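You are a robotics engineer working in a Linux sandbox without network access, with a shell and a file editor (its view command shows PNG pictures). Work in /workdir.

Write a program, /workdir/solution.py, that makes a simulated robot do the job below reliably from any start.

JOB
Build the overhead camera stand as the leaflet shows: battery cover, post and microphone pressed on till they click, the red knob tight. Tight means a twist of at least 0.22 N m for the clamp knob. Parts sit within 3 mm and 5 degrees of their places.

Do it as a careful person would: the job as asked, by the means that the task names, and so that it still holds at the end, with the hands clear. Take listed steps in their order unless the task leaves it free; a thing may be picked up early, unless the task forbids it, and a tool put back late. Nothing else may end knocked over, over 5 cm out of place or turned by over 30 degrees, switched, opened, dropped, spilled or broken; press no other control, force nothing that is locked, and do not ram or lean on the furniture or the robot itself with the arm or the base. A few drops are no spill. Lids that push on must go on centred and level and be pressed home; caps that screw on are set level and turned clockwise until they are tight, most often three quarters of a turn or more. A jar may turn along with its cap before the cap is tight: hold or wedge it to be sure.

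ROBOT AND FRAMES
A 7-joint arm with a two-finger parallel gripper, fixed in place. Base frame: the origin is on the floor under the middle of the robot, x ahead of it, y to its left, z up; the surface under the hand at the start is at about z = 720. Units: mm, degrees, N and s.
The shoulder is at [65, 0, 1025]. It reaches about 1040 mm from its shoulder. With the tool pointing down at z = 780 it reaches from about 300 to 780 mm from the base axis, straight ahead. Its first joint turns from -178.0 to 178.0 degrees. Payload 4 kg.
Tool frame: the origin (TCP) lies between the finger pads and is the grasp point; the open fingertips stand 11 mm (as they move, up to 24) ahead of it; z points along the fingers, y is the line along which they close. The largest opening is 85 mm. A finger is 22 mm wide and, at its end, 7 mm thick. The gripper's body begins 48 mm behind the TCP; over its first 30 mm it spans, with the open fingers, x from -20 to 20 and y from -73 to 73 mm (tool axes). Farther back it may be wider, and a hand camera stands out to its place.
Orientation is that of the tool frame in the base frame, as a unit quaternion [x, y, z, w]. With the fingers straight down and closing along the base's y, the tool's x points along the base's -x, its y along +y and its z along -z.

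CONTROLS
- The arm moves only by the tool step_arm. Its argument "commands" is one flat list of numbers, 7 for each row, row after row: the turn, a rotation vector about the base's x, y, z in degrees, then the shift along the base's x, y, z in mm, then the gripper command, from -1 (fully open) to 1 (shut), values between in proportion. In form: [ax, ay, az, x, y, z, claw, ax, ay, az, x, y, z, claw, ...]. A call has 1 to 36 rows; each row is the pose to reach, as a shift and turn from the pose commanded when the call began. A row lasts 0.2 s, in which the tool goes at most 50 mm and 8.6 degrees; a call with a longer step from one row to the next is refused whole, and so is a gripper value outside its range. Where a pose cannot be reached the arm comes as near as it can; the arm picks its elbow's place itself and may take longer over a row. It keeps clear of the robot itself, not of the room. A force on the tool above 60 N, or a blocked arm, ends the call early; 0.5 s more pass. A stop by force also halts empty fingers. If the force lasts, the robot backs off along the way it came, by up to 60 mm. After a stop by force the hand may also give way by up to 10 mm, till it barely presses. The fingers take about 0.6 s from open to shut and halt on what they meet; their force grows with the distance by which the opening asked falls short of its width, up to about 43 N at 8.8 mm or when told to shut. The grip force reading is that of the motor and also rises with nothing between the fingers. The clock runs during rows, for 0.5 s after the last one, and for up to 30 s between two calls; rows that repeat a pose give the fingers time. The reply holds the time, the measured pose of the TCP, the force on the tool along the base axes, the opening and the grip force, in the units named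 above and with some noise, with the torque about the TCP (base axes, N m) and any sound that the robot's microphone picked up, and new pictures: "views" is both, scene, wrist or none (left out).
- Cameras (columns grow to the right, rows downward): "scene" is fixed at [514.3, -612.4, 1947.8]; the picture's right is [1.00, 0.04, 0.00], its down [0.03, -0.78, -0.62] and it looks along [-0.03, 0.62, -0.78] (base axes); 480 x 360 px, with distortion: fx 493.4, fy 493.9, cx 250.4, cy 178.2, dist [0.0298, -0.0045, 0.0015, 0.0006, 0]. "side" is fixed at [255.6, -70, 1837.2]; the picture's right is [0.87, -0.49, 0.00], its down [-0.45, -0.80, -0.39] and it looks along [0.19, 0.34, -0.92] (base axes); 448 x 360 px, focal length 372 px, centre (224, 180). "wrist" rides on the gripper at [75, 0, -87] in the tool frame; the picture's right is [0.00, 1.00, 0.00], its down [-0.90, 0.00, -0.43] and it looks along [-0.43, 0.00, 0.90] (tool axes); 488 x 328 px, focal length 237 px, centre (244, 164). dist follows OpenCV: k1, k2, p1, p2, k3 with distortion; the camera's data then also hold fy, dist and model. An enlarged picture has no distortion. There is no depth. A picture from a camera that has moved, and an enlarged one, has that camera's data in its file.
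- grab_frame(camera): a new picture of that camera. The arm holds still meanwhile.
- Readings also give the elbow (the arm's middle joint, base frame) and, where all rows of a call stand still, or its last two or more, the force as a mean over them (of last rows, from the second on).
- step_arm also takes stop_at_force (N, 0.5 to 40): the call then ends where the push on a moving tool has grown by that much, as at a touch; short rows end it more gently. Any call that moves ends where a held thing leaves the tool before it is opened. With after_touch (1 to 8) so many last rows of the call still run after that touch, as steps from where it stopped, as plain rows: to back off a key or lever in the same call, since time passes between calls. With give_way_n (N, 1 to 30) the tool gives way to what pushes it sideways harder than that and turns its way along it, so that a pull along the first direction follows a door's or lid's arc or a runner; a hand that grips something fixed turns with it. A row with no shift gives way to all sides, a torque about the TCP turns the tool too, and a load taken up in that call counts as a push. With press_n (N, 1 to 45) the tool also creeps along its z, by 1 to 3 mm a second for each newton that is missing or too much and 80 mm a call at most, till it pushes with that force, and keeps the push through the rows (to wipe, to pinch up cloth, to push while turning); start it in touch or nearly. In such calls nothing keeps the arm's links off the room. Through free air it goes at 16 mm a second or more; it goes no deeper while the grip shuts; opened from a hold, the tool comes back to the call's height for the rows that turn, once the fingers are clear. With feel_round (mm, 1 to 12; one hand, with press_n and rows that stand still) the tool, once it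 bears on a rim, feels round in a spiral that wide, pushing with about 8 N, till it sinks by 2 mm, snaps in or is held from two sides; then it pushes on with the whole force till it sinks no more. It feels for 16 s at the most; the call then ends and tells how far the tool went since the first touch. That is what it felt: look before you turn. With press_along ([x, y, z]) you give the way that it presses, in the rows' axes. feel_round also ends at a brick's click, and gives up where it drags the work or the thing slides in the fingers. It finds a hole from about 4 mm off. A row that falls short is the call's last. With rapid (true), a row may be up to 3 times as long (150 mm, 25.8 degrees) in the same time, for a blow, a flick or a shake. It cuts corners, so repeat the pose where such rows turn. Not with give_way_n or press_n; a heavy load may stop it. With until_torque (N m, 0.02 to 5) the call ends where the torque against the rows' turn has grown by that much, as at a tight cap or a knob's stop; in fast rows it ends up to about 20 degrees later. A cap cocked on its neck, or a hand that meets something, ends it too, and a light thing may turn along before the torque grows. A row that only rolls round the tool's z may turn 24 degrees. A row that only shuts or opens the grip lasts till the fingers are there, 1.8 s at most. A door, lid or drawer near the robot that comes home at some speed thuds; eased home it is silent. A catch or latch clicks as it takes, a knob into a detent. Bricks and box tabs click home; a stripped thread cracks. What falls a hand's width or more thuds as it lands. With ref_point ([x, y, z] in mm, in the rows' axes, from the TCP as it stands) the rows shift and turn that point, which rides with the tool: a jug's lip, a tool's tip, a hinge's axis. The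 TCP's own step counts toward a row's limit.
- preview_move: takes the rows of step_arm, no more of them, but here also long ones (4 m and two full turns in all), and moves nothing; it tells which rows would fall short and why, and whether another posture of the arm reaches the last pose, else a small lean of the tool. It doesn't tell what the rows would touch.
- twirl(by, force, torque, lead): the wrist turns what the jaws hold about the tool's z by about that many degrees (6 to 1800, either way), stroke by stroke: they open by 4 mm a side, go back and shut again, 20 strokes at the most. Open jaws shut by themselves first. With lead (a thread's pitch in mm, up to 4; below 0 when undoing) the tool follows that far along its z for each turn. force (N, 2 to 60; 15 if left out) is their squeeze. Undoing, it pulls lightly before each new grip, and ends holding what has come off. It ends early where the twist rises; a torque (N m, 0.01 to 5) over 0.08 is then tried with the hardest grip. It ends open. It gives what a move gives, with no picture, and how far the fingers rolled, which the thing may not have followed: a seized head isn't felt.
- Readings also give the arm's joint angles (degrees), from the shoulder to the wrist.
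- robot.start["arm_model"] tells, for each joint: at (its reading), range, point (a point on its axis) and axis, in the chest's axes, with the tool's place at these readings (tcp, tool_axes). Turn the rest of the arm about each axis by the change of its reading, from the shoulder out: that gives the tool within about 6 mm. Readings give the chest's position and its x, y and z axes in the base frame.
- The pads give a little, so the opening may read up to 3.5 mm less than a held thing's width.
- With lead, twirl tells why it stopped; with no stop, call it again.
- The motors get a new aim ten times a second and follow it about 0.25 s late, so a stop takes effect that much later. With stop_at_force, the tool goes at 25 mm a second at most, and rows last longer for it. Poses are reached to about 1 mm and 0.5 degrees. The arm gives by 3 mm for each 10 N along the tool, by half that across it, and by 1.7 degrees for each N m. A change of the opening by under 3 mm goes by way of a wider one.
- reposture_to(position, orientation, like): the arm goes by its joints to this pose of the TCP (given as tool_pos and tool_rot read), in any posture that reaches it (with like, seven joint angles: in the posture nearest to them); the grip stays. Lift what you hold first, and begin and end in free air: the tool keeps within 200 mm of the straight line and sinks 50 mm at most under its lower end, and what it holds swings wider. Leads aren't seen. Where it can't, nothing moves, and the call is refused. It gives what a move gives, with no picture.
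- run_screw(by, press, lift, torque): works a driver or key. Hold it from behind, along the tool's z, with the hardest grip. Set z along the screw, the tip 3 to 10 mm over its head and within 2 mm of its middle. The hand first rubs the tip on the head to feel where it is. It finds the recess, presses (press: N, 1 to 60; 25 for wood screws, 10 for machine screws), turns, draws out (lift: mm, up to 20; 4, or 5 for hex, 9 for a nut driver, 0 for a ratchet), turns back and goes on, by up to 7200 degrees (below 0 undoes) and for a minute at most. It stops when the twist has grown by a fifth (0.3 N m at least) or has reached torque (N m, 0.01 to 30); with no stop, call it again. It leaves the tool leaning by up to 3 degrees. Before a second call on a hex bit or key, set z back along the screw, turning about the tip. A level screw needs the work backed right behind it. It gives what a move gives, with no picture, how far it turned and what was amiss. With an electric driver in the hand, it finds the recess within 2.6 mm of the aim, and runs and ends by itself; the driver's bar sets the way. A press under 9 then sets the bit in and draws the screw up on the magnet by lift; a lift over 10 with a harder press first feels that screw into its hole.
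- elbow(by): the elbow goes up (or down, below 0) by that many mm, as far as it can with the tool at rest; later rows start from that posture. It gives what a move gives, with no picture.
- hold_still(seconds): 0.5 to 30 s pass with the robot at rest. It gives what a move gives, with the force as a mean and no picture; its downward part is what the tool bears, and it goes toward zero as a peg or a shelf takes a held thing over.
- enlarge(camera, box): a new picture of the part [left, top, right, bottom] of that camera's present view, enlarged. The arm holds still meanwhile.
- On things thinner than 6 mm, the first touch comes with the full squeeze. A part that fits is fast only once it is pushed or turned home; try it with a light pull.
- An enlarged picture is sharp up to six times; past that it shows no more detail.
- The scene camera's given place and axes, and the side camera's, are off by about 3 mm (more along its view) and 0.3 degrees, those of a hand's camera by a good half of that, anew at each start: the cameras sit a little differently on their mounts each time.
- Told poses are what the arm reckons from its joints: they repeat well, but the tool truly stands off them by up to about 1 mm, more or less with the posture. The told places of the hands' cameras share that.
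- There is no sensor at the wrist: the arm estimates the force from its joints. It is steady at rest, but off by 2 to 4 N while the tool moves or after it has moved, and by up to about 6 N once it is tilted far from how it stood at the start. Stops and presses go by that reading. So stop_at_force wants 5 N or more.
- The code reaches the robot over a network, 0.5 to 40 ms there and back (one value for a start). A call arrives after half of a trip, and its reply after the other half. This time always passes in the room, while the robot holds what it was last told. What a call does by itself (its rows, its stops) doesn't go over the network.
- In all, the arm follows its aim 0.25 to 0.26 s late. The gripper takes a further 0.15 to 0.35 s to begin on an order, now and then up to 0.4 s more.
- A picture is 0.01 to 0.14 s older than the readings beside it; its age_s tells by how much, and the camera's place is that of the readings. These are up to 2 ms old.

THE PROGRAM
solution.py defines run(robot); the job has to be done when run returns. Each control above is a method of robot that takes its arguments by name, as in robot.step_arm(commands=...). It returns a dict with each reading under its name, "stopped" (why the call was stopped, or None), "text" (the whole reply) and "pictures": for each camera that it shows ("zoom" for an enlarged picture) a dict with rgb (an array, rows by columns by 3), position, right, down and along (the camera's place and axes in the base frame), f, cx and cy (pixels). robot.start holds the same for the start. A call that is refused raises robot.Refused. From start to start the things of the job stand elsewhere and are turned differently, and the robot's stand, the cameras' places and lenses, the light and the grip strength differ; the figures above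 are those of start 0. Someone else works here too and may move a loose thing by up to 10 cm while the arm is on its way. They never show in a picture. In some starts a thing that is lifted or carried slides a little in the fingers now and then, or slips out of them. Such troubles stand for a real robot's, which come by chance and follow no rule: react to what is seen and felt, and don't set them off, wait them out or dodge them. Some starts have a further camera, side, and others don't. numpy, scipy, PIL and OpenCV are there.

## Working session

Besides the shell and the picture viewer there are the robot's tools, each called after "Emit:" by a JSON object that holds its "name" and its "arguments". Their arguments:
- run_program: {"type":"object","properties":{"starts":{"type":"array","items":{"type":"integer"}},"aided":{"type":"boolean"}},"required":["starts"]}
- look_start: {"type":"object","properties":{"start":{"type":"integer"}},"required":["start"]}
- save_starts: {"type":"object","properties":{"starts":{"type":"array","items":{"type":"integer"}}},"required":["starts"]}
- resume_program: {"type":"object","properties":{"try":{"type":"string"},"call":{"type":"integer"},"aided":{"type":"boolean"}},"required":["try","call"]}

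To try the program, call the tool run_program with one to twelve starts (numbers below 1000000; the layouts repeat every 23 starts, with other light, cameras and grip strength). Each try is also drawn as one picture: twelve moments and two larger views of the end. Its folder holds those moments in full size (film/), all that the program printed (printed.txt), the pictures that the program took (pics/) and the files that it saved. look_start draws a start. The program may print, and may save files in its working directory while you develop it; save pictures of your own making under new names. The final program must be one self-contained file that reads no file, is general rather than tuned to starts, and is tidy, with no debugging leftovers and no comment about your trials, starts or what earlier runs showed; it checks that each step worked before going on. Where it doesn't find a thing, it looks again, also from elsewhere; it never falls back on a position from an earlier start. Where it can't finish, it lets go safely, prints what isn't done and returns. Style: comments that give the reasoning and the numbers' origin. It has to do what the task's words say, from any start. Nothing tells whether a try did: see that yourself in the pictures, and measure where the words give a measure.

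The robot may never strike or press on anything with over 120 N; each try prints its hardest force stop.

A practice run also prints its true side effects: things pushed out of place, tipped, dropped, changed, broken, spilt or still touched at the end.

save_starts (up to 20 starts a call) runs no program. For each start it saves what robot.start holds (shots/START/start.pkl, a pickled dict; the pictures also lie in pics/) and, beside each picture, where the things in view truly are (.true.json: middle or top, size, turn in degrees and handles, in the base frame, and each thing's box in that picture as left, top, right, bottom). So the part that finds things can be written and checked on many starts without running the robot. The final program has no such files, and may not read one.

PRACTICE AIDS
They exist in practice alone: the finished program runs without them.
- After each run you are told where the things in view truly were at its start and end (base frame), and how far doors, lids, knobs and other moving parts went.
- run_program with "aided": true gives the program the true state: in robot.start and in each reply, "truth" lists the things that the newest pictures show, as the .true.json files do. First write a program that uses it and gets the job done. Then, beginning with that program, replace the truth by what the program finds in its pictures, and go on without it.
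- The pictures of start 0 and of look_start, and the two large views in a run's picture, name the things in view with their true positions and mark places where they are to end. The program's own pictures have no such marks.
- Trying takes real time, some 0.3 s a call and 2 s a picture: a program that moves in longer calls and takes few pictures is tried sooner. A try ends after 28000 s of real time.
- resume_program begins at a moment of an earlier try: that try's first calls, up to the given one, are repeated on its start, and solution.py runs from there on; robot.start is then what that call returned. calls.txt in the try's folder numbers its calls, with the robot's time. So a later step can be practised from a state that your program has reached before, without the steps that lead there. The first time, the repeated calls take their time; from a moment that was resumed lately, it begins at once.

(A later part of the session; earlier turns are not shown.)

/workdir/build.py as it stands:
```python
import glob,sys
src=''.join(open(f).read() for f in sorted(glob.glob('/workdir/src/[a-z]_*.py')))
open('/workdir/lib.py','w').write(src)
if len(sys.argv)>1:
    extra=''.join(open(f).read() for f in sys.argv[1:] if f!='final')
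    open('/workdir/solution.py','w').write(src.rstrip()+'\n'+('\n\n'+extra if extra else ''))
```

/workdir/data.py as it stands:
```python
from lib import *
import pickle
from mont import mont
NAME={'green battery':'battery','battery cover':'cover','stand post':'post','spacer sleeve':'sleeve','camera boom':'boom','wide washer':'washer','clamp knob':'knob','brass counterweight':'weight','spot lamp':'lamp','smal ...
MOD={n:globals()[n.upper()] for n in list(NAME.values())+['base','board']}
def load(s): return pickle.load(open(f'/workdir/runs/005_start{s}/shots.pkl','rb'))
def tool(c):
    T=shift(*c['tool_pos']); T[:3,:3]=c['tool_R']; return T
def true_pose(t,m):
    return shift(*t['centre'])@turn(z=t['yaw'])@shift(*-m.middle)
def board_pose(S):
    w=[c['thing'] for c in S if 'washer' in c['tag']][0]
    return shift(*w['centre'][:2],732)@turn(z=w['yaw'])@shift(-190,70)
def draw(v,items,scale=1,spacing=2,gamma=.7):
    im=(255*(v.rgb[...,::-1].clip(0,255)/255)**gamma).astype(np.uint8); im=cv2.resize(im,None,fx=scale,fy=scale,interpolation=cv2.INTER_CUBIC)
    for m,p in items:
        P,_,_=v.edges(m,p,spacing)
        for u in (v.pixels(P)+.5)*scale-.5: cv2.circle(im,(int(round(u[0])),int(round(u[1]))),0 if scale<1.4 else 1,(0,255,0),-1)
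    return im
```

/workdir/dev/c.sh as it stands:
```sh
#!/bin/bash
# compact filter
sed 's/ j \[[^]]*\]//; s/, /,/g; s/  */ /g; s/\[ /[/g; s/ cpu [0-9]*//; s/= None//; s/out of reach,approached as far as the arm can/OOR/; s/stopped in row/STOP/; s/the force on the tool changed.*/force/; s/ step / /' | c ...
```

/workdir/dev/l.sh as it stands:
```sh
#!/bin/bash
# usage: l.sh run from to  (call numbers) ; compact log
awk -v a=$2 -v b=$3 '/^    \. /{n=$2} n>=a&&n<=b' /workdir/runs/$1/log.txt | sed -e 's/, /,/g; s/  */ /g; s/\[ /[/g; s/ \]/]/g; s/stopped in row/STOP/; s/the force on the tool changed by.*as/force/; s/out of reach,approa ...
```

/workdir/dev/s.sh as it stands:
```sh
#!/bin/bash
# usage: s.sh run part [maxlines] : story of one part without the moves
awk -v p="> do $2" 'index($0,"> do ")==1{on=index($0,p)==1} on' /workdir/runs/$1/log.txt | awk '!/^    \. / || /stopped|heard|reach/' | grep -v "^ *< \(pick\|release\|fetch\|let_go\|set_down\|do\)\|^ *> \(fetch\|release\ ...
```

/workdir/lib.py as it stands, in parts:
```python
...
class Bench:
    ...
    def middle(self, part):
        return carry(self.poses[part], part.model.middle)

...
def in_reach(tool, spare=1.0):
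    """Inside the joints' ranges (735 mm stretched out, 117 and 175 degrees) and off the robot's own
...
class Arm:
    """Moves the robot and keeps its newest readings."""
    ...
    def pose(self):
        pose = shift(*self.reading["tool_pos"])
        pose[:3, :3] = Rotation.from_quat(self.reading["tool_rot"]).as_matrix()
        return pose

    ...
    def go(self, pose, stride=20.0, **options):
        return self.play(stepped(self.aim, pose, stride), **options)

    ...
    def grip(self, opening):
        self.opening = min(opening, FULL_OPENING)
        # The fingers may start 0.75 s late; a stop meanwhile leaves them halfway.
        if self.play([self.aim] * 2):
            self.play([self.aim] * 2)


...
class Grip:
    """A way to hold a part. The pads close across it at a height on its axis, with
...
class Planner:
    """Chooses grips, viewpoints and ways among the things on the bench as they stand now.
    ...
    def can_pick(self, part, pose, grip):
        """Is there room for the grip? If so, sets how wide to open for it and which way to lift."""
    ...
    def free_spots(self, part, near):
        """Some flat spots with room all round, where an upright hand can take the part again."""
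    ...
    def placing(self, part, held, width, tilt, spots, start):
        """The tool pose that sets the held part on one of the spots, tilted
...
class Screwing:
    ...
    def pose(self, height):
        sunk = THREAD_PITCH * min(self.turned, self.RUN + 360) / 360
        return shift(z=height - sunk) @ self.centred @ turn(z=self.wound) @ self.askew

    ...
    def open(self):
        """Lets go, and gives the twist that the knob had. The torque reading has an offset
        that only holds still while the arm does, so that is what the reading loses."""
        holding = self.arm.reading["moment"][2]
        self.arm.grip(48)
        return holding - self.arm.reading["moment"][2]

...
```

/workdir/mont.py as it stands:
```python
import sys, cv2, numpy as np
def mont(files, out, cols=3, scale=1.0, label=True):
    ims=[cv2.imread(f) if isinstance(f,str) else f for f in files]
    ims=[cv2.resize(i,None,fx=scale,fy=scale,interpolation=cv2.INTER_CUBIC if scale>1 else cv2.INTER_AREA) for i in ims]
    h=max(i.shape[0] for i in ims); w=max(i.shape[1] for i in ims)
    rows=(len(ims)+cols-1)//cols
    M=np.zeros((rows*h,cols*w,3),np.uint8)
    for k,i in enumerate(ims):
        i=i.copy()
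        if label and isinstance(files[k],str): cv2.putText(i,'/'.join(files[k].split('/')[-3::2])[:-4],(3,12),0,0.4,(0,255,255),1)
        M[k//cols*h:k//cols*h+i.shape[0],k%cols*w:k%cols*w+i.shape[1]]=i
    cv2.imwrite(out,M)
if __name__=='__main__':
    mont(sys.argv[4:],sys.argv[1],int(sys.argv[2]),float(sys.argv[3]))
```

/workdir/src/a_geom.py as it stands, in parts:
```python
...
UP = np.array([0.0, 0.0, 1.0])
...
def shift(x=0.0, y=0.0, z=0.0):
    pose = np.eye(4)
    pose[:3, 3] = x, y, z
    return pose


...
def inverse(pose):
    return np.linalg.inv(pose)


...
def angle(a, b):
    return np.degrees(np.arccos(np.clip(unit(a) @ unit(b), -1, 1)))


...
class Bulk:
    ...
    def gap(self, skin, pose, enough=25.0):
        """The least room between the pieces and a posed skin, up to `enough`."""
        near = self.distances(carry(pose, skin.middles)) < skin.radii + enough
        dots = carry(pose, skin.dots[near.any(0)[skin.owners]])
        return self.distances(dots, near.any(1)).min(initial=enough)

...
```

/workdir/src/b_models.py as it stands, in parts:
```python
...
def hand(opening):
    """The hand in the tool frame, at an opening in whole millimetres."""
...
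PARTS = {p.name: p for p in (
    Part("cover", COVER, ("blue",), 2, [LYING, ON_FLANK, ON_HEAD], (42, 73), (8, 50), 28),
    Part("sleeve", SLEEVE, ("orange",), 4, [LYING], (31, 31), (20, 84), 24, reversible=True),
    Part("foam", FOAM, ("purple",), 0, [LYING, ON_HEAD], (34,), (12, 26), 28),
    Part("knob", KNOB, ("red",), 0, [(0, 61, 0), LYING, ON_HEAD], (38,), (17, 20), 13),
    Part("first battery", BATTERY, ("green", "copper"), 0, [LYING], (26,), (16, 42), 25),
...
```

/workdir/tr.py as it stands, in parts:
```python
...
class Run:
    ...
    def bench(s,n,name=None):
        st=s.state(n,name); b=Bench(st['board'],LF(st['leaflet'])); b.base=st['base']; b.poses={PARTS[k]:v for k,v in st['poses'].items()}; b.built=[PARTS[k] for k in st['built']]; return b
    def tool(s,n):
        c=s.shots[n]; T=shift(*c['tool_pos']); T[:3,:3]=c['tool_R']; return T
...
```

```bash
cd /workdir && M=" zzz" dev/s.sh 032_start17 camera 75
```

```text
> do camera @ 469
 match camera 0.84 
 match camera 0.82 
 < look_closely camera = True 
 < fitting_grip camera  
 > stand_up camera 1.00 @ 475
 < righting camera = grip(pitch 100 tcp [0. 6. 24.] open 82 lift [-28. 28. 15.]) 90 
 > pick camera grip(pitch 100 tcp [0. 6. 24.] open 82 lift [-28. 28. 15.]) @ 475
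 match camera 0.86 
 > set_down 90 @ 481
 match camera 0.69 
 match camera 0.69 
 < look_at_held  held [-24.3 0.1 0.4] [56.3 0. ]
 match camera 0.73 
 match camera 0.73 
 < look_at_held  held [-24.5 0.4 0.2] [56.3 0. ]
 < stand_up camera = True 
 match camera 0.84 
 match camera 0.83 
 < look_closely camera = True 
 < fitting_grip camera  
 > stand_up camera 1.00 @ 495
 < righting camera = grip(pitch 90 tcp [-0. -0. 35.] open 82 lift [0. 0. 35.]) 90 
 > pick camera grip(pitch 90 tcp [-0. -0. 35.] open 82 lift [0. 0. 35.]) @ 495
 match camera 0.91 
 > set_down 90 @ 501
 match camera 0.76 
 match camera 0.76 
 < look_at_held  held [36. 0.3 -0.4] [-57.3 -0.1]
 match camera 0.76 
 match camera 0.76 
 < look_at_held  held [35.8 0.6 -0.5] [-57.3 -0.2]
 < stand_up camera = True 
 match camera 0.81 
 match camera 0.80 
 < look_closely camera = True 
 < fitting_grip camera  
 > stand_up camera 1.00 @ 515
 < righting camera = grip(pitch 90 tcp [-0. -0. 25.] open 82 lift [0. 0. 35.]) 90 
 > pick camera grip(pitch 90 tcp [-0. -0. 25.] open 82 lift [0. 0. 35.]) @ 515
 match camera 0.80 
 > set_down 90 @ 521
 match camera 0.65 
 match camera 0.65 
 < look_at_held  held [-24.2 -0.1 -0.1] [57.3 0.1]
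 match camera 0.68 
 match camera 0.68 
 < look_at_held  held [-24.5 0.4 -0.2] [57.3 -0.1]
 < stand_up camera = True 
 match camera 0.82 
 match camera 0.81 
 < look_closely camera = True 
 < fitting_grip camera  
 > stand_up camera 1.00 @ 535
 < righting camera = grip(pitch 90 tcp [-0. -0. 35.] open 82 lift [0. 0. 35.]) 90 
 > pick camera grip(pitch 90 tcp [-0. -0. 35.] open 82 lift [0. 0. 35.]) @ 535
 match camera 0.90 
 > set_down 90 @ 541
 match camera 0.77 
 match camera 0.78 
 < look_at_held  held [35.3 0.3 -0.3] [-57.3 0.1]
 match camera 0.77 
 match camera 0.77 
 < look_at_held  held [35.3 0.1 -0.5] [-57.3 0.1]
 < stand_up camera = True 
 match camera 0.79 
 match camera 0.79 
 < look_closely camera = True 
 < fitting_grip camera  
 > stand_up camera 1.00 @ 555
 < righting camera = grip(pitch 90 tcp [-0. -0. 35.] open 82 lift [0. 0. 35.]) 90 
 > pick camera grip(pitch 90 tcp [-0. -0. 35.] open 82 lift [0. 0. 35.]) @ 555
 match camera 0.90 
 > set_down 90 @ 561
 match camera 0.77 
```

```bash
cd /workdir && M=" zzz" dev/s.sh 032_start18 foam 150 | cut -c1-130
```

```text
> do foam @ 507
 match foam 0.76 
 match foam 0.65 
 match foam 0.75 
 < look_closely foam = True 
 < fitting_grip foam  
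 > stand_up foam 1.00 @ 511
 < righting foam = grip(pitch 140 tcp [-2. -8. 9.] open 58 lift [0. 0. 35.]) 90 
 > pick foam grip(pitch 140 tcp [-2. -8. 9.] open 58 lift [0. 0. 35.]) @ 511
 match foam 0.79 
 > set_down 90 @ 517
 match foam 0.80 
 match foam 0.80 
 < look_at_held  held [-11.5 -0.3 -0.6] [37. 0.]
 . 520 elbo 0 200 t 862.5 [618.3,210.0,788.0] F [3.8,0.8,-0.9] w 29.2 1.3 {'OOR': 'row 1'}
 match foam 0.91 
 match foam 0.89 
 < look_at_held  held [-10.6 -0. -1.3] [36.8 -0.1]
 < stand_up foam = True 
 . 530 elbo 0 200 t 883.1 [611.8,246.9,897.9] F [0.5,1.0,0.1] w 43.2 0.0 {'OOR': 'row 1'}
 match foam 0.62 
 match foam 0.40 
 match foam 0.59 
 < search foam = 0.62 [614.4 218.3 749.1]/90 
 < look_closely foam = True 
 < fitting_grip foam  
 > stand_up foam 1.00 @ 533
 < righting foam = grip(pitch 50 tcp [-7. 0. 25.] open 58 lift [0. 0. 35.]) 0 
 > pick foam grip(pitch 50 tcp [-7. 0. 25.] open 58 lift [0. 0. 35.]) @ 533
 . 535 elbo 0 200 t 892.4 [631.0,154.6,805.0] F [1.5,-0.9,-0.7] w 58.0 0.0 {'OOR': 'row 1'}
 match foam 0.84 
 > set_down 0 @ 540
 match foam 0.85 
 match foam 0.88 
 < look_at_held  held [14.4 0.1 21.3] [-44.1 0.2]
 match foam 0.64 
 match foam 0.64 
 < look_at_held  held [13.2 -0.2 20.4] [-45. 0.2]
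 ! set_down SETBACK there is no way to set it down
 ! stand_up SETBACK there is no way to set it down
 ! fetch SETBACK there is no way to set it down
! do SETBACK there is no way to set it down
> recover foam there is no way to set it down @ 543
 > set_down 0 @ 543
 match foam 0.65 
 match foam 0.65 
 < look_at_held  held [13.1 -0.2 20.4] [-45.2 0.2]
 ! set_down SETBACK there is no way to set it down
 > set_down 90 @ 544
 match foam 0.64 
 match foam 0.64 
 < look_at_held  held [13.2 -0.2 20.3] [-45.3 0.2]
 . 547 elbo 0 200 t 912.9 [620.1,201.1,787.1] F [1.5,1.3,-0.1] w 29.6 1.1 {'OOR': 'row 1'}
 match foam 0.83 
 match foam 0.84 
 < look_at_held  held [13.9 -0.2 20. ] [-44.8 0.2]
 ! set_down SETBACK there is no way to set it down
 > set_down 51.80 @ 548
 match foam 0.82 
 match foam 0.82 
 < look_at_held  held [14.1 -0.2 19.7] [-44.8 0.2]
 match foam 0.75 
 match foam 0.75 
 < look_at_held  held [13.8 -0.3 19.4] [-45.1 0.2]
 match base 0.80 
 match base 0.72 
 < find_base  
 > inspect mic @ 560
 . 564 elbo 0 200 t 939.2 [287.5,412.8,913.4] F [0.7,1.2,-1.3] w 44.4 0.0 {'OOR': 'row 1'}
 match mic 0.80 
 match mic 0.80 
 match mic 0.80 
 < inspect mic = True 
< recover foam  
> do foam @ 565
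 match foam 0.16 
 match foam 0.23 
 match foam 0.41 
 < search foam = 0.63 [623.3 193.9 749.1]/90 
 match foam 0.63 
 match foam 0.48 
 match foam 0.60 
 < look_closely foam = True 
 < fitting_grip foam  
 > stand_up foam 1.00 @ 577
 < righting foam = grip(pitch 40 tcp [-6. 0. 26.] open 58 lift [0. 0. 35.]) 0 
 > pick foam grip(pitch 40 tcp [-6. 0. 26.] open 58 lift [0. 0. 35.]) @ 577
 . 579 elbo 0 200 t 968.9 [604.8,266.1,796.8] F [1.7,0.5,-0.5] w 58.4 0.1 {'OOR': 'row 1'}
 match foam 0.65 
 > set_down 0 @ 584
 match foam 0.85 
 match foam 0.87 
 < look_at_held  held [11.4 -0. 23.4] [-36.7 -0.2]
 . 587 elbo 0 200 t 980.9 [609.2,207.3,788.1] F [0.1,-0.2,-0.8] w 28.8 1.8 {'OOR': 'row 1'}
 match foam 0.79 
 match foam 0.80 
 < look_at_held  held [10.9 -0.1 23.4] [-37. -0.3]
 < stand_up foam = True 
 match foam 0.58 
 match foam 0.41 
 match foam 0.57 
 < search foam = 0.58 [606.1 214.8 732.1]/0 
 < look_closely foam = True 
 < fitting_grip foam = grip(pitch 0 tcp [0. 0. 36.] open 58 lift [0. 0. 35.]) 
 > pick foam grip(pitch 0 tcp [0. 0. 36.] open 58 lift [0. 0. 35.]) @ 597
 match foam 0.64 
 > take_aim foam @ 603
 match mic 0.74 
 < look_at_host mic  
 match foam 0.64 
 match foam 0.63 
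 < look_at_held  held [-0.4 -0.4 35.6] [0.1 -0.2]
 < take_aim foam = [303.9 383. 850.7]/180 
 > lower foam [303.9 383. 850.7]/180 @ 607
 < lower foam = True 
 . 612 step 12 12.0 t 1015.8 [304.6,383.1,849.8] F [2.5,0.0,-0.9] w 29.2 1.1 stopped in row 4: the held thing left the tool; the c
 > work_down foam @ 615
 > inspect foam @ 615
 match foam 0.07 
 match foam 0.20 
 match foam 0.18 
 < inspect foam = False 
 > close_round foam [303.3 383.1 806.4]/0 34 @ 619
 < close_round foam  
 > push_on foam @ 627
 . 629 step 16 15.0 t 1045.4 [303.2,384.0,870.4] F [1.5,2.0,-0.3] w 0.0 28.4 stopped in row 14: the force on the tool changed by a
 < push_on foam  
 > inspect foam @ 630
 match foam 0.17 
 match foam 0.19 
 match foam 0.15 
 < inspect foam = False 
 > close_round foam [303.3 383.1 805.5]/0 34 @ 634
 . 636 elbo 0 200 t 1060.0 [303.2,382.1,879.4] F [1.4,0.5,0.4] w 69.2 0.1 {'OOR': 'row 1'}
 < close_round foam  
 > push_on foam @ 643
 . 645 step 16 15.0 t 1078.1 [304.5,384.1,872.8] F [0.5,2.0,1.8] w 0.0 30.4 stopped in row 13: the force on the tool changed by as
 < push_on foam  
 > inspect foam @ 646
 match foam 0.14 
 match foam 0.16 
 match foam 0.13 
 < inspect foam = False 
 > close_round foam [303.3 383.1 806.3]/0 34 @ 650
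 < close_round foam  
 > push_on foam @ 658
 . 660 step 16 15.0 t 1102.3 [303.3,383.6,874.2] F [-0.7,0.6,0.9] w 0.0 27.1 stopped in row 13: the force on the tool changed by a
 < push_on foam  
 > inspect foam @ 661
 match foam 0.15 
```

```bash
cd /workdir && cat > tmp/q.py <<'E'
from tr import *
import collections
R=Run('032_start17'); b=R.bench(495,'stand_up'); P=PARTS['camera']; pose=b.poses[P]; print(pose)
pl=Planner(b,P); spots=pl.free_spots(P,b.middle(P)); model=P.model
for spin,pitch in itertools.product((0,90,180,270),range(-70,71,10)):
    g=Grip(P,spin,pitch,30,10); tool=pose@g.tool; slant=angle(tool[:3,2],-UP)
    if slant<72: print(spin,pitch,round(slant),in_reach(tool,0),model.bulk.gap(hand(g.width+8).skin,g.tool),pl.can_pick(P,pose,g),pl.placing(P,inverse(g.tool),g.width,0,spots,tool) is not None)
E
OMP_NUM_THREADS=1 python3 -c "exec(open('tmp/q.py').read())"; OMP_NUM_THREADS=1 python3 tr.py 032_start17 -471 471 -473 493 495 -495
```

```text
[[ -0.97  -0.    -0.26 690.34]
 [ -0.26   0.     0.97 125.27]
 [ -0.     1.    -0.   753.12]
 [  0.     0.     0.     1.  ]]
90 20 70 True 4.0 False True
90 30 60 True 4.0 False True
90 40 50 True 4.0 False True
90 50 40 True 4.0 False True
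90 60 30 True 4.0 False False
90 70 20 True 4.0 True False
270 -70 20 True 3.999999999999993 False True
270 -60 30 True 3.999999999999993 False True
270 -50 40 True 3.999999999999993 False True
270 -40 50 True 3.999999999999993 False True
270 -30 60 True 3.999999999999993 False True
270 -20 70 True 4.0 False True
```

View /workdir/tmp/v.png

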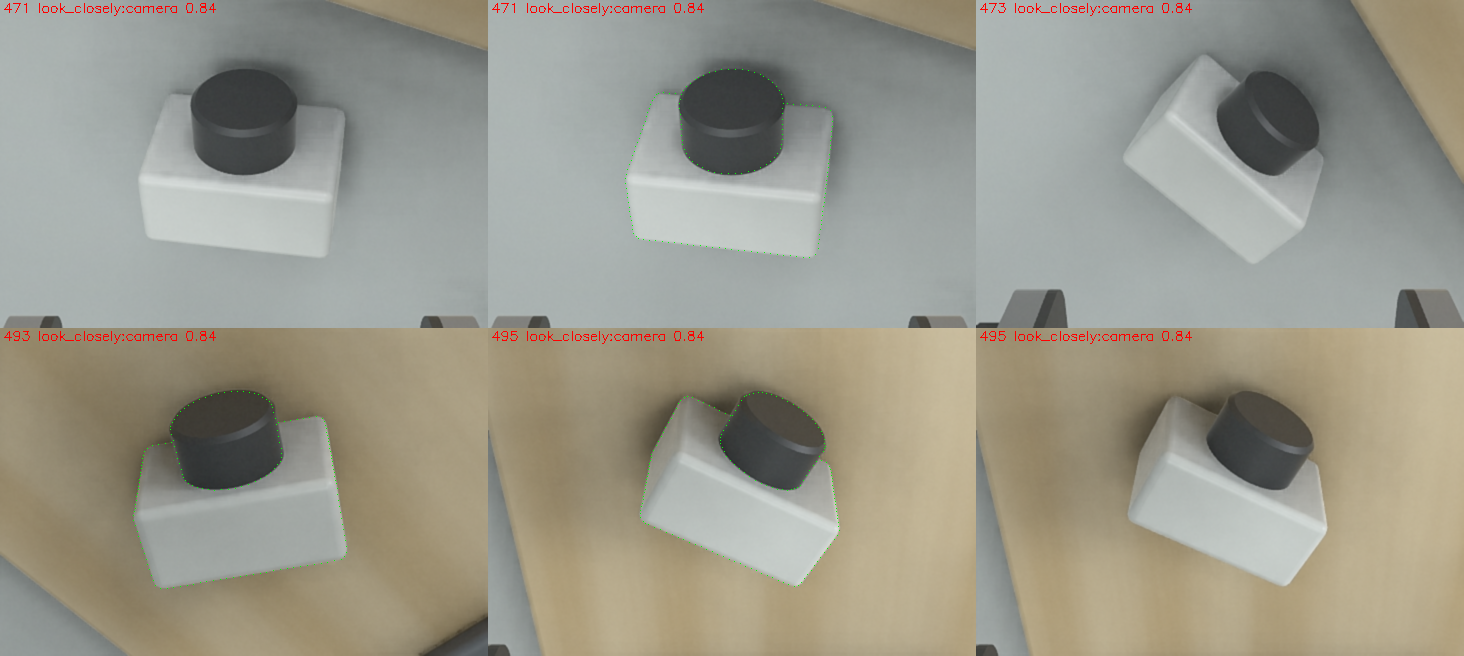

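```bash
cd /workdir && dev/s.sh 032_start18 foam 400 | grep -v "elbo\|look_at_held\|push_on\|close_round" | cut -c1-130 | sed -n 58,150p;  OMP_NUM_THREADS=1 python3 tr.py 032_start18 -509 -511 -595 -597 -606 -607 -617 -619 -632 -634 -663 -665
```

```text
 < inspect foam = False 
 < work_down foam = False 
> recover foam it doesn't sit in its place @ 665
 < find_base  
 > inspect mic @ 669
 < inspect mic = True 
< recover foam  
> do foam @ 673
 < search foam = 0.61 [302.8 382.7 812.4]/30 
 < look_closely foam = True 
 < fitting_grip foam  
 > stand_up foam 1.00 @ 683
 < righting foam = grip(pitch 20 tcp [-3. 0. 35.] open 58 lift [0. 0. 35.]) 0 
 > pick foam grip(pitch 20 tcp [-3. 0. 35.] open 58 lift [0. 0. 35.]) @ 683
 . 689 step 5 t 1150.5 [312.8,393.0,878.8] F [0.8,0.1,-0.5] w 30.8 5.6 {'heard': 'pop'}
 > set_down 0 @ 689
 . 694 step 6 6.0 t 1158.9 [168.3,423.4,773.6] F [1.0,-0.6,-0.3] w 30.4 5.8 stopped in row 6: the force on the tool changed by as 
 ! set_down SETBACK there is no way to set it down
 ! stand_up SETBACK there is no way to set it down
> recover foam there is no way to set it down @ 698
 > set_down 0 @ 698
 ! set_down SETBACK there is no way to set it down
 > set_down 90 @ 699
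 . 705 step 6 6.0 t 1173.0 [94.9,494.2,778.6] F [-1.3,0.5,1.9] w 29.2 1.3 stopped in row 6: the held thing left the tool; the comm
 < find_base  
 > inspect mic @ 713
 < inspect mic = False 
< recover foam  
> do foam @ 797
 < search foam = 0.61 [126.2 509.9 749.1]/90 
 < search foam = 0.57 [126. 509.8 749.1]/90 
 < look_closely foam = True 
 < fitting_grip foam  
 > stand_up foam 1.00 @ 809
 < righting foam = grip(pitch 50 tcp [-7. 0. 25.] open 58 lift [0. 0. 35.]) 0 
 > pick foam grip(pitch 50 tcp [-7. 0. 25.] open 58 lift [0. 0. 35.]) @ 809
 > set_down 0 @ 815
 . 822 step 5 6.0 t 1369.2 [121.4,511.2,757.2] F [2.4,1.3,1.7] w 29.2 1.5 stopped in row 5: the held thing left the tool; the comm
 < stand_up foam = True 
 < search foam = 0.57 [112.8 509.3 732.1]/0 
 < look_closely foam = True 
 < fitting_grip foam = grip(pitch 0 tcp [0. 0. 36.] open 58 lift [0. 0. 35.]) 
 > pick foam grip(pitch 0 tcp [0. 0. 36.] open 58 lift [0. 0. 35.]) @ 829
 . 835 step 5 t 1389.2 [112.4,509.7,803.6] F [0.8,-0.4,-3.0] w 29.2 0.1 stopped in row 5: the held thing left the tool; the comman
 ! pick SETBACK it has slipped out of the fingers
> recover foam it has slipped out of the fingers @ 835
 < find_base  
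 > inspect mic @ 841
 < inspect mic = True 
 < search foam = 0.57 [112. 509.6 732. ]/0 
 < look_round [112. 509. 787.]  
< recover foam  
> do foam @ 849
 < search foam = 0.55 [112.1 509.1 732. ]/0 
 < look_closely foam = True 
 < fitting_grip foam = grip(pitch 0 tcp [0. 0. 36.] open 58 lift [0. 0. 35.]) 
 > pick foam grip(pitch 0 tcp [0. 0. 36.] open 58 lift [0. 0. 35.]) @ 853
 > take_aim foam @ 859
 < look_at_host mic  
 < take_aim foam = [304. 383. 851.4]/179 
 > lower foam [304. 383. 851.4]/179 @ 863
 < lower foam = True 
 . 868 step 12 12.0 t 1446.5 [303.8,383.6,848.0] F [0.9,2.7,-1.0] w 29.6 2.0 stopped in row 6: the held thing left the tool; the c
 > work_down foam @ 871
 > inspect foam @ 871
 < inspect foam = False 
 > inspect foam @ 886
 < inspect foam = True 
 < work_down foam = True 
> check_stand @ 902
 > align 2.00 @ 902
 > boom_miss @ 902
 < boom_miss = 0.05 
 < align 2.00  
< check_stand  
> withdraw @ 912
< withdraw  
```

View /workdir/tmp/v.png

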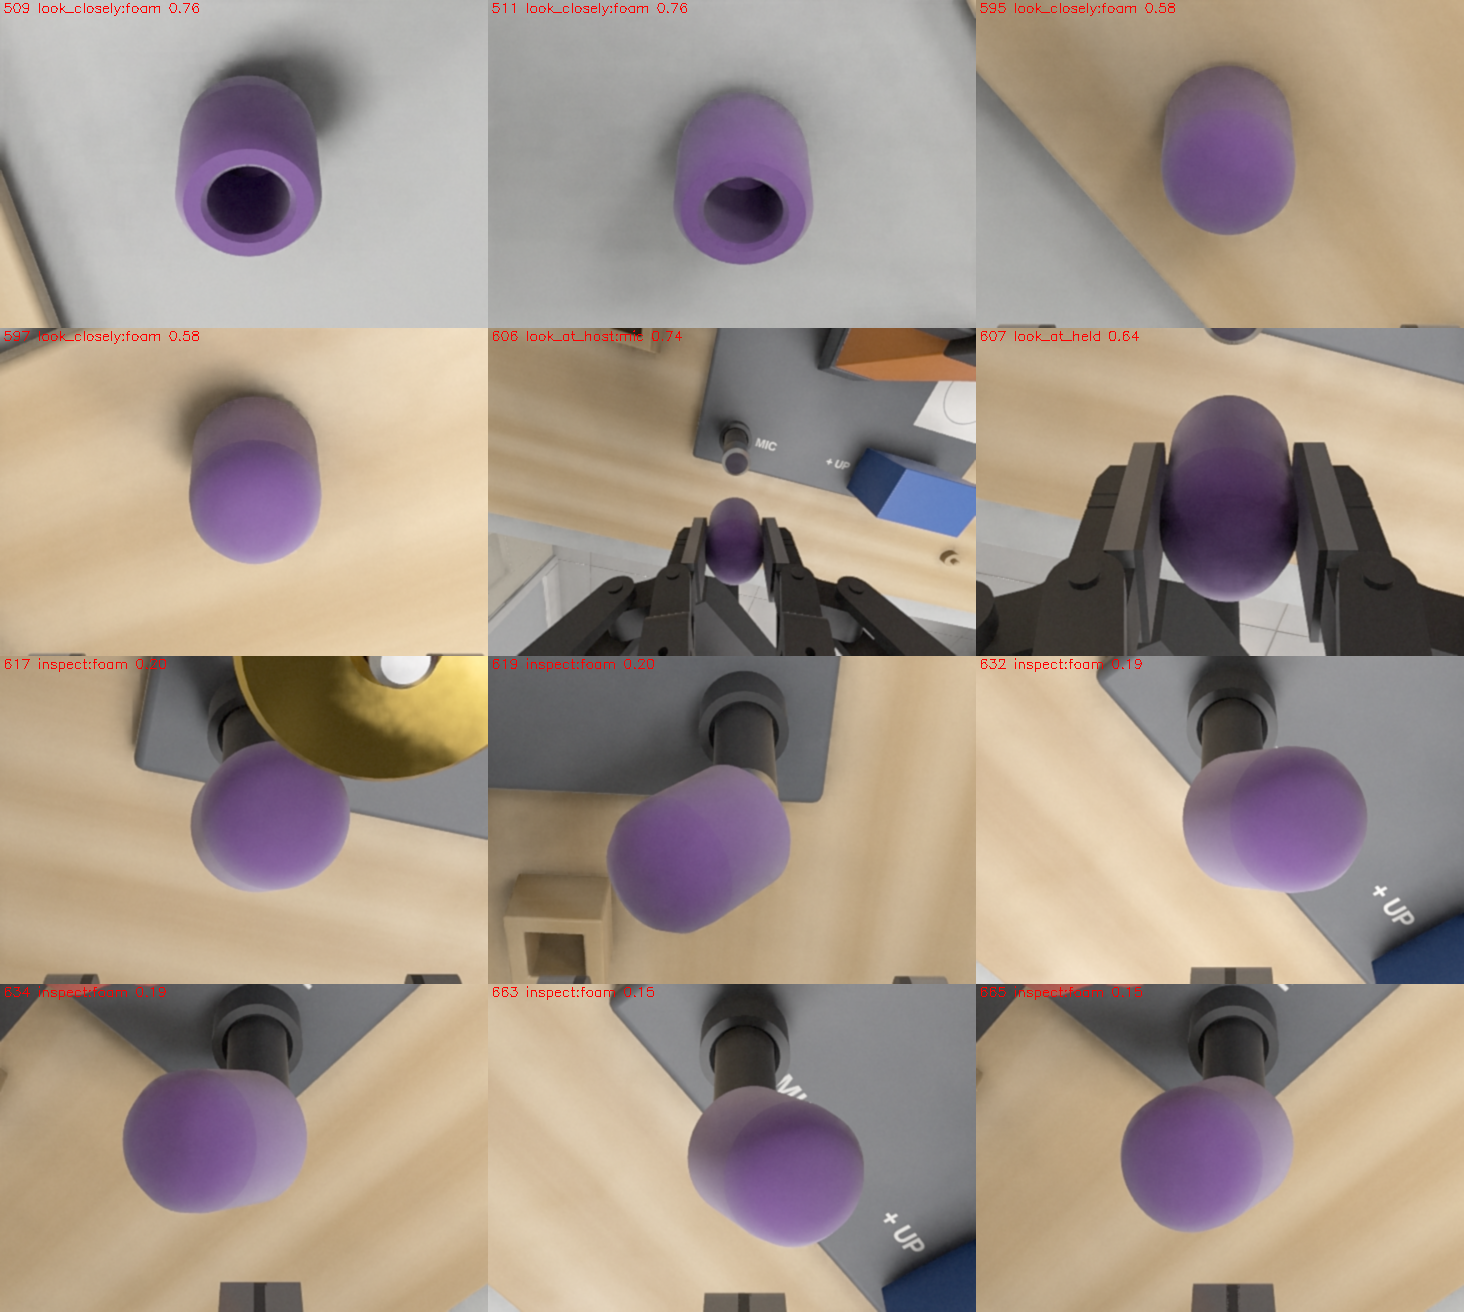

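```bash
cd /workdir && for r in runs/02[34]_* runs/03[12]_*; do echo -n "$r: "; dev/s.sh ${r#runs/} foam 400 | grep "< inspect foam\|12.0 t" | sed 's/.*inspect foam = //; s/.*12.0 t [0-9.]* \[[^,]*,[^,]*,\([0-9.]*\)\].*row \([0-9]*\): the \(....\).*/stop(\1 r\2 \3)/' | tr '\n' ' '; echo; done; dev/l.sh 032_start18 607 630 | dev/c.sh 150 | grep -v match
```

```text
runs/023_start12: 
runs/023_start23: stop(849.4 r6 held) False  False  False  False  False  False  False  False  False  False  False  False  
runs/023_start25: stop(842.6 r8 held) True  
runs/023_start29: stop(849.7 r4 held) False  True  
runs/023_start31: stop(848.0 r4 held) False  True  
runs/023_start9: False  True  
runs/024_start12: stop(849.1 r6 held) False  False  True  
runs/024_start23: 
runs/024_start24: stop(847.9 r6 held) False  True  
runs/024_start30: stop(847.8 r5 held) True  
runs/024_start33: False  False  True  
runs/024_start34: stop(849.8 r4 held) False  True  
runs/031_start49: 
runs/031_start50: stop(849.7 r5 held) stop(848.2 r3 forc) False  True  
runs/031_start51: stop(848.6 r6 held) stop(847.4 r5 forc) True  
runs/031_start53: 
runs/031_start56: 
runs/031_start57: 
runs/032_start13: stop(851.0 r3 held) False  False  True  
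runs/032_start14: stop(848.8 r5 held) True  
runs/032_start15: True  
runs/032_start16: True  
runs/032_start17: 
runs/032_start18: stop(849.8 r4 held) False  False  False  False  stop(848.0 r6 held) False  True  
 . 608 2 t 1009.9 [304.1,383.4,874.7] F [0.4,1.2,-0.7] Mz 0.1 w 29.2 1.7 
 . 609 3 t 1011.0 [304.5,383.6,867.0] F [0.0,1.7,-0.5] Mz 0.06 w 29.2 1.7 
 . 610 3 t 1012.2 [302.8,383.1,858.1] F [1.4,1.5,0.5] Mz -0.06 w 29.2 1.9 
 . 611 9 6.0 t 1014.5 [304.6,382.8,851.9] F [-0.3,1.0,2.3] Mz 0.08 w 29.2 1.6 
 < lower foam = True 
 . 612 12 12.0 t 1015.8 [304.6,383.1,849.8] F [2.5,0.0,-0.9] Mz 0.11 w 29.2 1.1 STOP 4: the held thing left the tool; the commande 
 . 613 9 12.0 t 1018.1 [304.4,383.3,835.6] F [1.7,-0.6,2.9] Mz 0.06 w 29.2 1.9 
 . 614 2 t 1019.5 [304.5,383.3,834.7] F [1.1,-0.4,-0.2] Mz -0.04 w 43.2 0.1 
 . 615 4 t 1020.8 [303.9,383.0,888.1] F [0.6,0.3,-0.9] Mz -0.12 w 43.2 0.1 
 > work_down foam @ 615
 > inspect foam @ 615
 . 616 3 t 1022.2 [320.7,412.4,936.9] F [2.0,2.5,-0.7] Mz -0.03 w 43.2 0.0 
 . 618 14 t 1025.8 [328.9,362.0,936.8] F [2.1,1.3,0.7] Mz 0.08 w 43.2 0.1 
 < inspect foam = False 
 > close_round foam [303.3 383.1 806.4]/0 34 @ 619
 . 620 17 t 1030.1 [303.4,383.9,880.0] F [0.9,1.9,0.5] Mz -0.08 w 69.2 0.1 
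 . 621 5 t 1031.7 [303.6,383.5,859.8] F [-1.1,0.4,-1.1] Mz 0.1 w 69.2 0.1 
 . 622 8 6.0 t 1033.8 [303.2,382.8,830.9] F [0.9,2.4,0.5] Mz 0.14 w 69.2 0.1 
 . 623 2 t 1035.1 [303.6,382.8,831.2] F [0.6,2.0,1.7] Mz 0.1 w 50.4 0.9 
 . 624 2 t 1036.3 [305.6,383.4,832.3] F [4.5,1.2,3.1] Mz 0.0 w 43.2 2.7 
 . 625 2 t 1037.6 [306.8,383.2,833.0] F [5.5,1.4,2.6] Mz 0.02 w 36.4 6.6 
 . 626 2 t 1039.2 [306.9,383.1,833.1] F [1.2,0.7,-1.8] Mz 0.02 w 48.4 0.1 
 . 627 6 t 1040.9 [302.8,382.5,881.2] F [1.5,0.2,-0.2] Mz 0.01 w 48.4 0.1 
 < close_round foam  
 > push_on foam @ 627
 . 628 3 t 1042.1 [303.6,383.3,898.1] F [-0.8,2.4,-1.5] Mz -0.12 w 0.0 28.5 
 . 629 16 15.0 t 1045.4 [303.2,384.0,870.4] F [1.5,2.0,-0.3] Mz -0.11 w 0.0 28.4 STOP 14: force much 
 . 630 3 t 1046.6 [303.1,381.6,887.4] F [0.0,-0.4,-0.2] Mz -0.18 w 0.0 28.4 
 < push_on foam  
 > inspect foam @ 630
```

```bash
cd /workdir && cat dev/x4.py; for s in 13 14; do dev/s.sh 032_start$s foam | grep "lower foam"; done
```

```text
def run(robot):
    arm=Arm(robot); arm.opening=0; T=arm.pose
    def show(tag): r=arm.reading; print(tag,np.round((inverse(T)@arm.pose)[:3,3],1),np.round(T[:3,:3].T@r['wrist_force'],1),r['width'],r['finger_force'],r.get('heard') or '',hub())
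    def hub():
        p=robot.enlarge(camera='wrist',box=[150,150,338,276])['pictures']['zoom']['rgb'].astype(float).sum(2)
        row=p[20:40,120:370].mean(0); dark=row<(row.min()+row.max())/2
        return np.flatnonzero(dark).max()
    show('start')
    arm.grip(50); show('open')
    pads=carry(T,(0,0,12))
    for a in (6,9):
        arm.play([nudged(T,pads,s*a*k/2*T[:3,1]) for s in (1,-1) for k in (1,2,2,1,0)]); show('rock%d'%a)
    for k in range(2): arm.go(shift(z=8)@arm.aim); show('up')
 > lower foam [374.6 382.3 851.2]/180 @ 479
 < lower foam = True 
 > lower foam [535.5 154.8 850.3]/180 @ 572
 < lower foam = True 
```

```bash
cd /workdir && cat > dev/x4.py <<'E'
def run(robot):
    arm=Arm(robot); arm.opening=29; T=arm.pose; ims=[]
    def show(tag):
        q=robot.enlarge(camera='wrist',box=[150,130,338,256]); r=arm.reading
        t=[t for t in q.get('truth') or [] if 'foam' in t['name']]
        im=q['pictures']['zoom']['rgb'][:,:,::-1].copy(); cv2.putText(im,tag,(3,14),0,.6,(0,0,255),1); ims.append(cv2.resize(im,None,fx=.6,fy=.6))
        print(tag,np.round((arm.pose-T)[:3,3],1),r['wrist_force'],r['width'],r['finger_force'],r.get('heard') or '',t and (t[0]['centre'],t[0]['tilt']),(r['stopped'] or '')[:40])
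    show('start')
    for k in range(1,5): arm.go(shift(z=-4.25*k)@T,1.5); show('down%d'%k)
    arm.grip(43); show('open')
    cv2.imwrite('/workdir/tmp/v.png',np.vstack([np.hstack(ims[:3]),np.hstack(ims[3:6])]))
E
python3 build.py dev/x4.py
```

```text
(no output)
```

Emit:
{"name": "resume_program", "arguments": {"try": "032_start18", "call": 611, "aided": true}}

```text
start 18: the program ran to its end; ended at 1022 s after 12 calls; force stops 0; side effects: none; picture: runs/033_start18/film.png
truly, at the start (base frame, mm): green battery middle [221.0, 519.0, 757.0], turned -91.0 degrees; green battery middle [142.0, 304.0, 745.0], turned -66.0 degrees; spacer sleeve middle [17.0, 451.0, 778.0], turned -43.0 degrees; camera boom middle [305.0, 245.0, 751.0], turned -45.0 degrees; wide washer middle [452.0, 127.0, 741.0], turned -45.0 degrees; brass counterweight middle [724.0, 184.0, 738.0], turned 31.0 degrees; spot lamp middle [293.0, 152.0, 736.0], turned -53.0 degrees; small camera middle [637.0, -3.0, 742.0], turned -33.0 degrees; foam windscreen middle [700.0, 285.0, 740.0], turned 178.0 degrees; battery cover middle [64.0, 628.0, 748.0], turned 164.0 degrees; stand post middle [93.0, 468.0, 813.0], turned -14.0 degrees; clamp knob middle [697.0, 108.0, 745.0], turned -173.0 degrees; pencil microphone middle [169.0, 607.0, 769.0], turned -45.0 degrees; camera stand base middle [406.0, 349.0, 752.0], turned -45.0 degrees; camera parts board middle [367.0, 310.0, 740.0], turned -45.0 degrees
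truly, at the end (base frame, mm): green battery middle [402.0, 284.0, 769.0], turned -125.0 degrees; green battery middle [423.0, 262.0, 769.0], turned 167.0 degrees; spacer sleeve middle [409.0, 396.0, 826.0], turned -136.0 degrees; camera boom middle [433.0, 374.0, 891.0], turned -45.0 degrees; wide washer middle [410.0, 397.0, 895.0], turned -42.0 degrees; brass counterweight middle [362.0, 446.0, 893.0], turned 130.0 degrees; spot lamp middle [449.0, 357.0, 886.0], turned -95.0 degrees; small camera middle [492.0, 313.0, 888.0], turned -45.0 degrees; foam windscreen middle [307.0, 389.0, 830.0], turned 77.0 degrees; battery cover middle [413.0, 273.0, 772.0], turned -45.0 degrees; stand post middle [410.0, 396.0, 826.0], turned -45.0 degrees; clamp knob middle [410.0, 396.0, 910.0], turned -55.0 degrees; pencil microphone middle [303.0, 382.0, 782.0], turned -36.0 degrees; camera stand base middle [406.0, 350.0, 752.0], turned -45.0 degrees; camera parts board middle [367.0, 311.0, 740.0], turned -45.0 degrees; camera stand leaflet middle [553.0, 558.0, 853.0], turned -51.0 degrees
start [0. 0. 0.] [-0.3, 1.0, 2.3] 29.2 1.7  ([304.0, 383.0, 837.0], 0) 
down1 [-0.1  0.5 -2.8] [1.9, -0.2, 3.1] 29.2 0.9  ([304.0, 384.0, 836.0], 4) 
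down2 [ 0.1  0.2 -7. ] [0.0, 1.4, 3.5] 29.2 2.1  ([305.0, 384.0, 836.0], 5) 
down3 [ -0.6  -0.1 -11.7] [-0.7, -0.4, 1.7] 29.2 1.8  ([304.0, 384.0, 836.0], 5) 
down4 [ -0.3   0.1 -14.9] [0.8, 0.8, 2.5] 29.2 1.5  ([305.0, 385.0, 836.0], 5) 
open [  0.5   0.  -16.4] [0.3, 0.4, -0.7] 43.2 0.0  ([307.0, 389.0, 830.0], 23)
```

View /workdir/tmp/v.png

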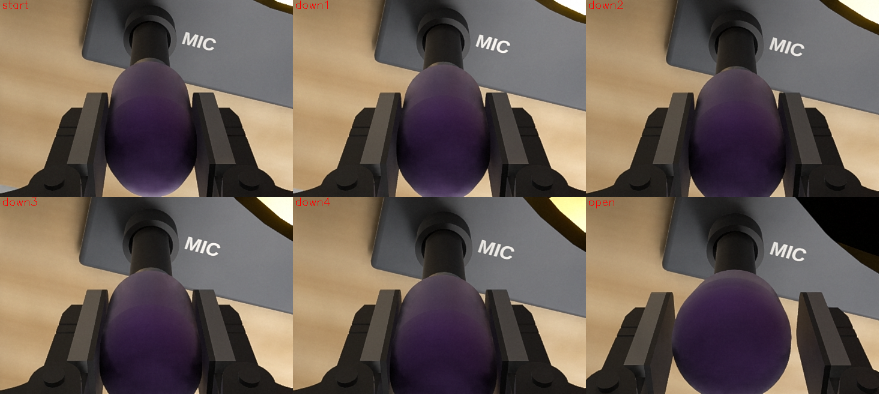

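```bash
cd /workdir && python3 - <<'E'
s=open('dev/x4.py').read()
i=s.index("    show('start')"); j=s.index("    cv2.imwrite")
s=s[:i]+'''    arm.grip(32.2); show('ease')
    for k in range(1,5): arm.go(shift(z=-5*k)@T,1.5); show('down%d'%k)
    arm.grip(43); show('open')
'''+s[j:]
open('dev/x4.py','w').write(s)
E
python3 build.py dev/x4.py
```

```text
(no output)
```

Emit:
{"name": "resume_program", "arguments": {"try": "032_start18", "call": 611, "aided": true}}

```text
start 18: the program ran to its end; ended at 1022 s after 12 calls; force stops 0; side effects: none; picture: runs/034_start18/film.png
truly, at the start (base frame, mm): green battery middle [221.0, 519.0, 757.0], turned -91.0 degrees; green battery middle [142.0, 304.0, 745.0], turned -66.0 degrees; spacer sleeve middle [17.0, 451.0, 778.0], turned -43.0 degrees; camera boom middle [305.0, 245.0, 751.0], turned -45.0 degrees; wide washer middle [452.0, 127.0, 741.0], turned -45.0 degrees; brass counterweight middle [724.0, 184.0, 738.0], turned 31.0 degrees; spot lamp middle [293.0, 152.0, 736.0], turned -53.0 degrees; small camera middle [637.0, -3.0, 742.0], turned -33.0 degrees; foam windscreen middle [700.0, 285.0, 740.0], turned 178.0 degrees; battery cover middle [64.0, 628.0, 748.0], turned 164.0 degrees; stand post middle [93.0, 468.0, 813.0], turned -14.0 degrees; clamp knob middle [697.0, 108.0, 745.0], turned -173.0 degrees; pencil microphone middle [169.0, 607.0, 769.0], turned -45.0 degrees; camera stand base middle [406.0, 349.0, 752.0], turned -45.0 degrees; camera parts board middle [367.0, 310.0, 740.0], turned -45.0 degrees
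truly, at the end (base frame, mm): spacer sleeve middle [409.0, 396.0, 826.0], turned -136.0 degrees; camera boom middle [433.0, 374.0, 891.0], turned -45.0 degrees; wide washer middle [410.0, 397.0, 895.0], turned -42.0 degrees; brass counterweight middle [362.0, 446.0, 893.0], turned 130.0 degrees; spot lamp middle [449.0, 357.0, 886.0], turned -95.0 degrees; small camera middle [492.0, 313.0, 888.0], turned -45.0 degrees; foam windscreen middle [304.0, 382.0, 813.0], turned 59.0 degrees; battery cover middle [413.0, 273.0, 772.0], turned -45.0 degrees; stand post middle [410.0, 396.0, 826.0], turned -45.0 degrees; clamp knob middle [410.0, 396.0, 910.0], turned -55.0 degrees; pencil microphone middle [303.0, 382.0, 782.0], turned -36.0 degrees; camera stand base middle [406.0, 350.0, 752.0], turned -45.0 degrees; camera parts board middle [367.0, 311.0, 740.0], turned -45.0 degrees; camera stand leaflet middle [553.0, 558.0, 853.0], turned -51.0 degrees
ease [ 0.  -0.1 -0.2] [-0.3, 0.3, 0.5] 32.8 1.5  ([304.0, 384.0, 827.0], 7) 
down1 [ 0.1  0.1 -4. ] [0.5, 0.0, 3.5] 32.8 1.4  ([304.0, 383.0, 823.0], 6) 
down2 [  0.2  -0.2 -10.1] [-1.7, 0.4, 0.9] 32.4 1.1  ([304.0, 382.0, 816.0], 3) 
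down3 [  0.2   0.3 -14.5] [1.3, 0.6, 1.9] 32.8 0.8  ([304.0, 382.0, 813.0], 0) 
down4 [  0.4   0.2 -19.3] [0.5, 0.2, 1.6] 32.4 0.9  ([304.0, 382.0, 813.0], 0) 
open [  0.3  -0.3 -19.8] [0.9, 2.4, 0.1] 43.2 0.0  ([304.0, 382.0, 813.0], 0)
```

```bash
cd /workdir && cat t9.py; head -c 1500 t8.py
```

```text
# offline: parts dropped near the stand, rolled till they meet something; can the planner get them?
from tr import *
def solve(b,P,aim):
    story=[]; st=STEPS[P.name]
    for k in range(5):
        for sp in (1,.3):
            pl=Planner(b,P,sp); g=pl.fitting_grip(st,b.seat(st)@shift(z=st.bears)) or pl.righting(P)[0]
            if g: break
        try:
            if g:
                tool=b.poses[P]@g.tool; Planner(b).route(aim,tool@shift(z=-g.standoff),g.opening)
                pl.route(shift(*g.lift)@tool,aim,g.width,P,inverse(g.tool)); return True,story
            t,w=Planner(b,P,.5).shoving(P)
            if t is None: return False,story+['stuck']
            Planner(b).route(aim,t@shift(z=-60),0)
        except Setback as e: return False,story+['route']
        story.append(np.round(w@b.base[:3,:3])[:2].tolist()); b.poses[P]=b.rested(P.model,shift(*w-4*unit(w))@b.poses[P])
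    return False,story
def drop(b,P,r):
    O=Planner(b,P).obstacles; m=P.model
    while 1:
        rest=P.rests[r.integers(len(P.rests)) if r.random()<.4 or len(P.rests)<2 else 1] if m is not BOOM else P.rests[0]
        p=b.rested(m,b.base@shift(r.uniform(-170,170),r.uniform(-110,130),50)@turn(z=r.uniform(0,360))@rest@shift(*-m.middle))
        if O.gap(m.skin,p)>0.3 and np.ptp(b.level(carry(p,m.middle)+circle(12,0)))==0 and abs(carry(p,m.corners)[:,2].min()-b.level(carry(p,m.middle)))<1: break
    if not P.sides and abs(p[2,2])<.1:
        d=np.cross(p[:3,2],UP)
        for _ in range(r.integers(20,200)):
            q=shift(*d)@p
            if O.gap(m.skin,q)<0.2 or carry(inverse(b.board),q[:3,3])[1]<-140: break
            p=b.rested(m,q) if O.gap(m.skin,b.rested(m,q))>.2 else q
    return p
if __name__=='__main__':
  if sys.argv[1]=='real':
    for r,p in (('23','second battery'),('2','foam'),('6','foam'),('8','foam')):
        R=Run('022_start'+r); b=R.bench(10**6); t0=time.time(); print(r,solve(b,PARTS[p],R.state(10**6)['aim']),round(time.time()-t0),flush=True)
  else:
    Rs=[Run('022_start'+r) for r in ('2','6','8','26')]
    for R in Rs: R.shots=None
    ok=0; pushed=0; seeds=range(int(sys.argv[1]),int(sys.argv[2]))
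    for seed in seeds:
        r=np.random.default_rng(seed); R=Rs[seed%4]; i=seed%13; P=PARTS[list(STEPS)[i]]
        k=[k for k,v in R.states.items() if k[1]=='do' and len(v['built'])==i][0]; b=R.bench(*k)
        b.poses[P]=drop(b,P,r); L=inverse(b.base)@b.poses[P]; t0=time.time()
        good,story=solve(b,P,overhead(b.base)); ok+=good; pushed+=good and bool(story)
        if not good: print(seed,P.name,np.round(carry(L,P.model.middle)),L[:3,2],story,round(time.time()-t0),flush=True)
    print('ok',ok,'pushed',pushed,'of',len(seeds))
import pickle,sys
from data import NAME
for name in sys.argv[1:]:
    d=pickle.load(open(f'runs/{name}/trace.pkl','rb')); last=None; print(name); cur={}
    for c in d['shots']:
        for t in c['truth'] or []:
            if t['name'] in NAME or t['name']=='camera stand base': cur[NAME.get(t['name'],'base')]=t
        if 'base' not in cur: continue
        row=tuple((k,(cur[k]['yaw']-cur['base']['yaw']+45)%90-45) for k,z in (('post',820),('sleeve',820),('boom',880)) if k in cur and cur[k]['centre'][2]>z)
        if row!=last: print(' ',c['n'],c['tag'].split('/')[0],c['tag'].split('/')[-1],row); last=row
```

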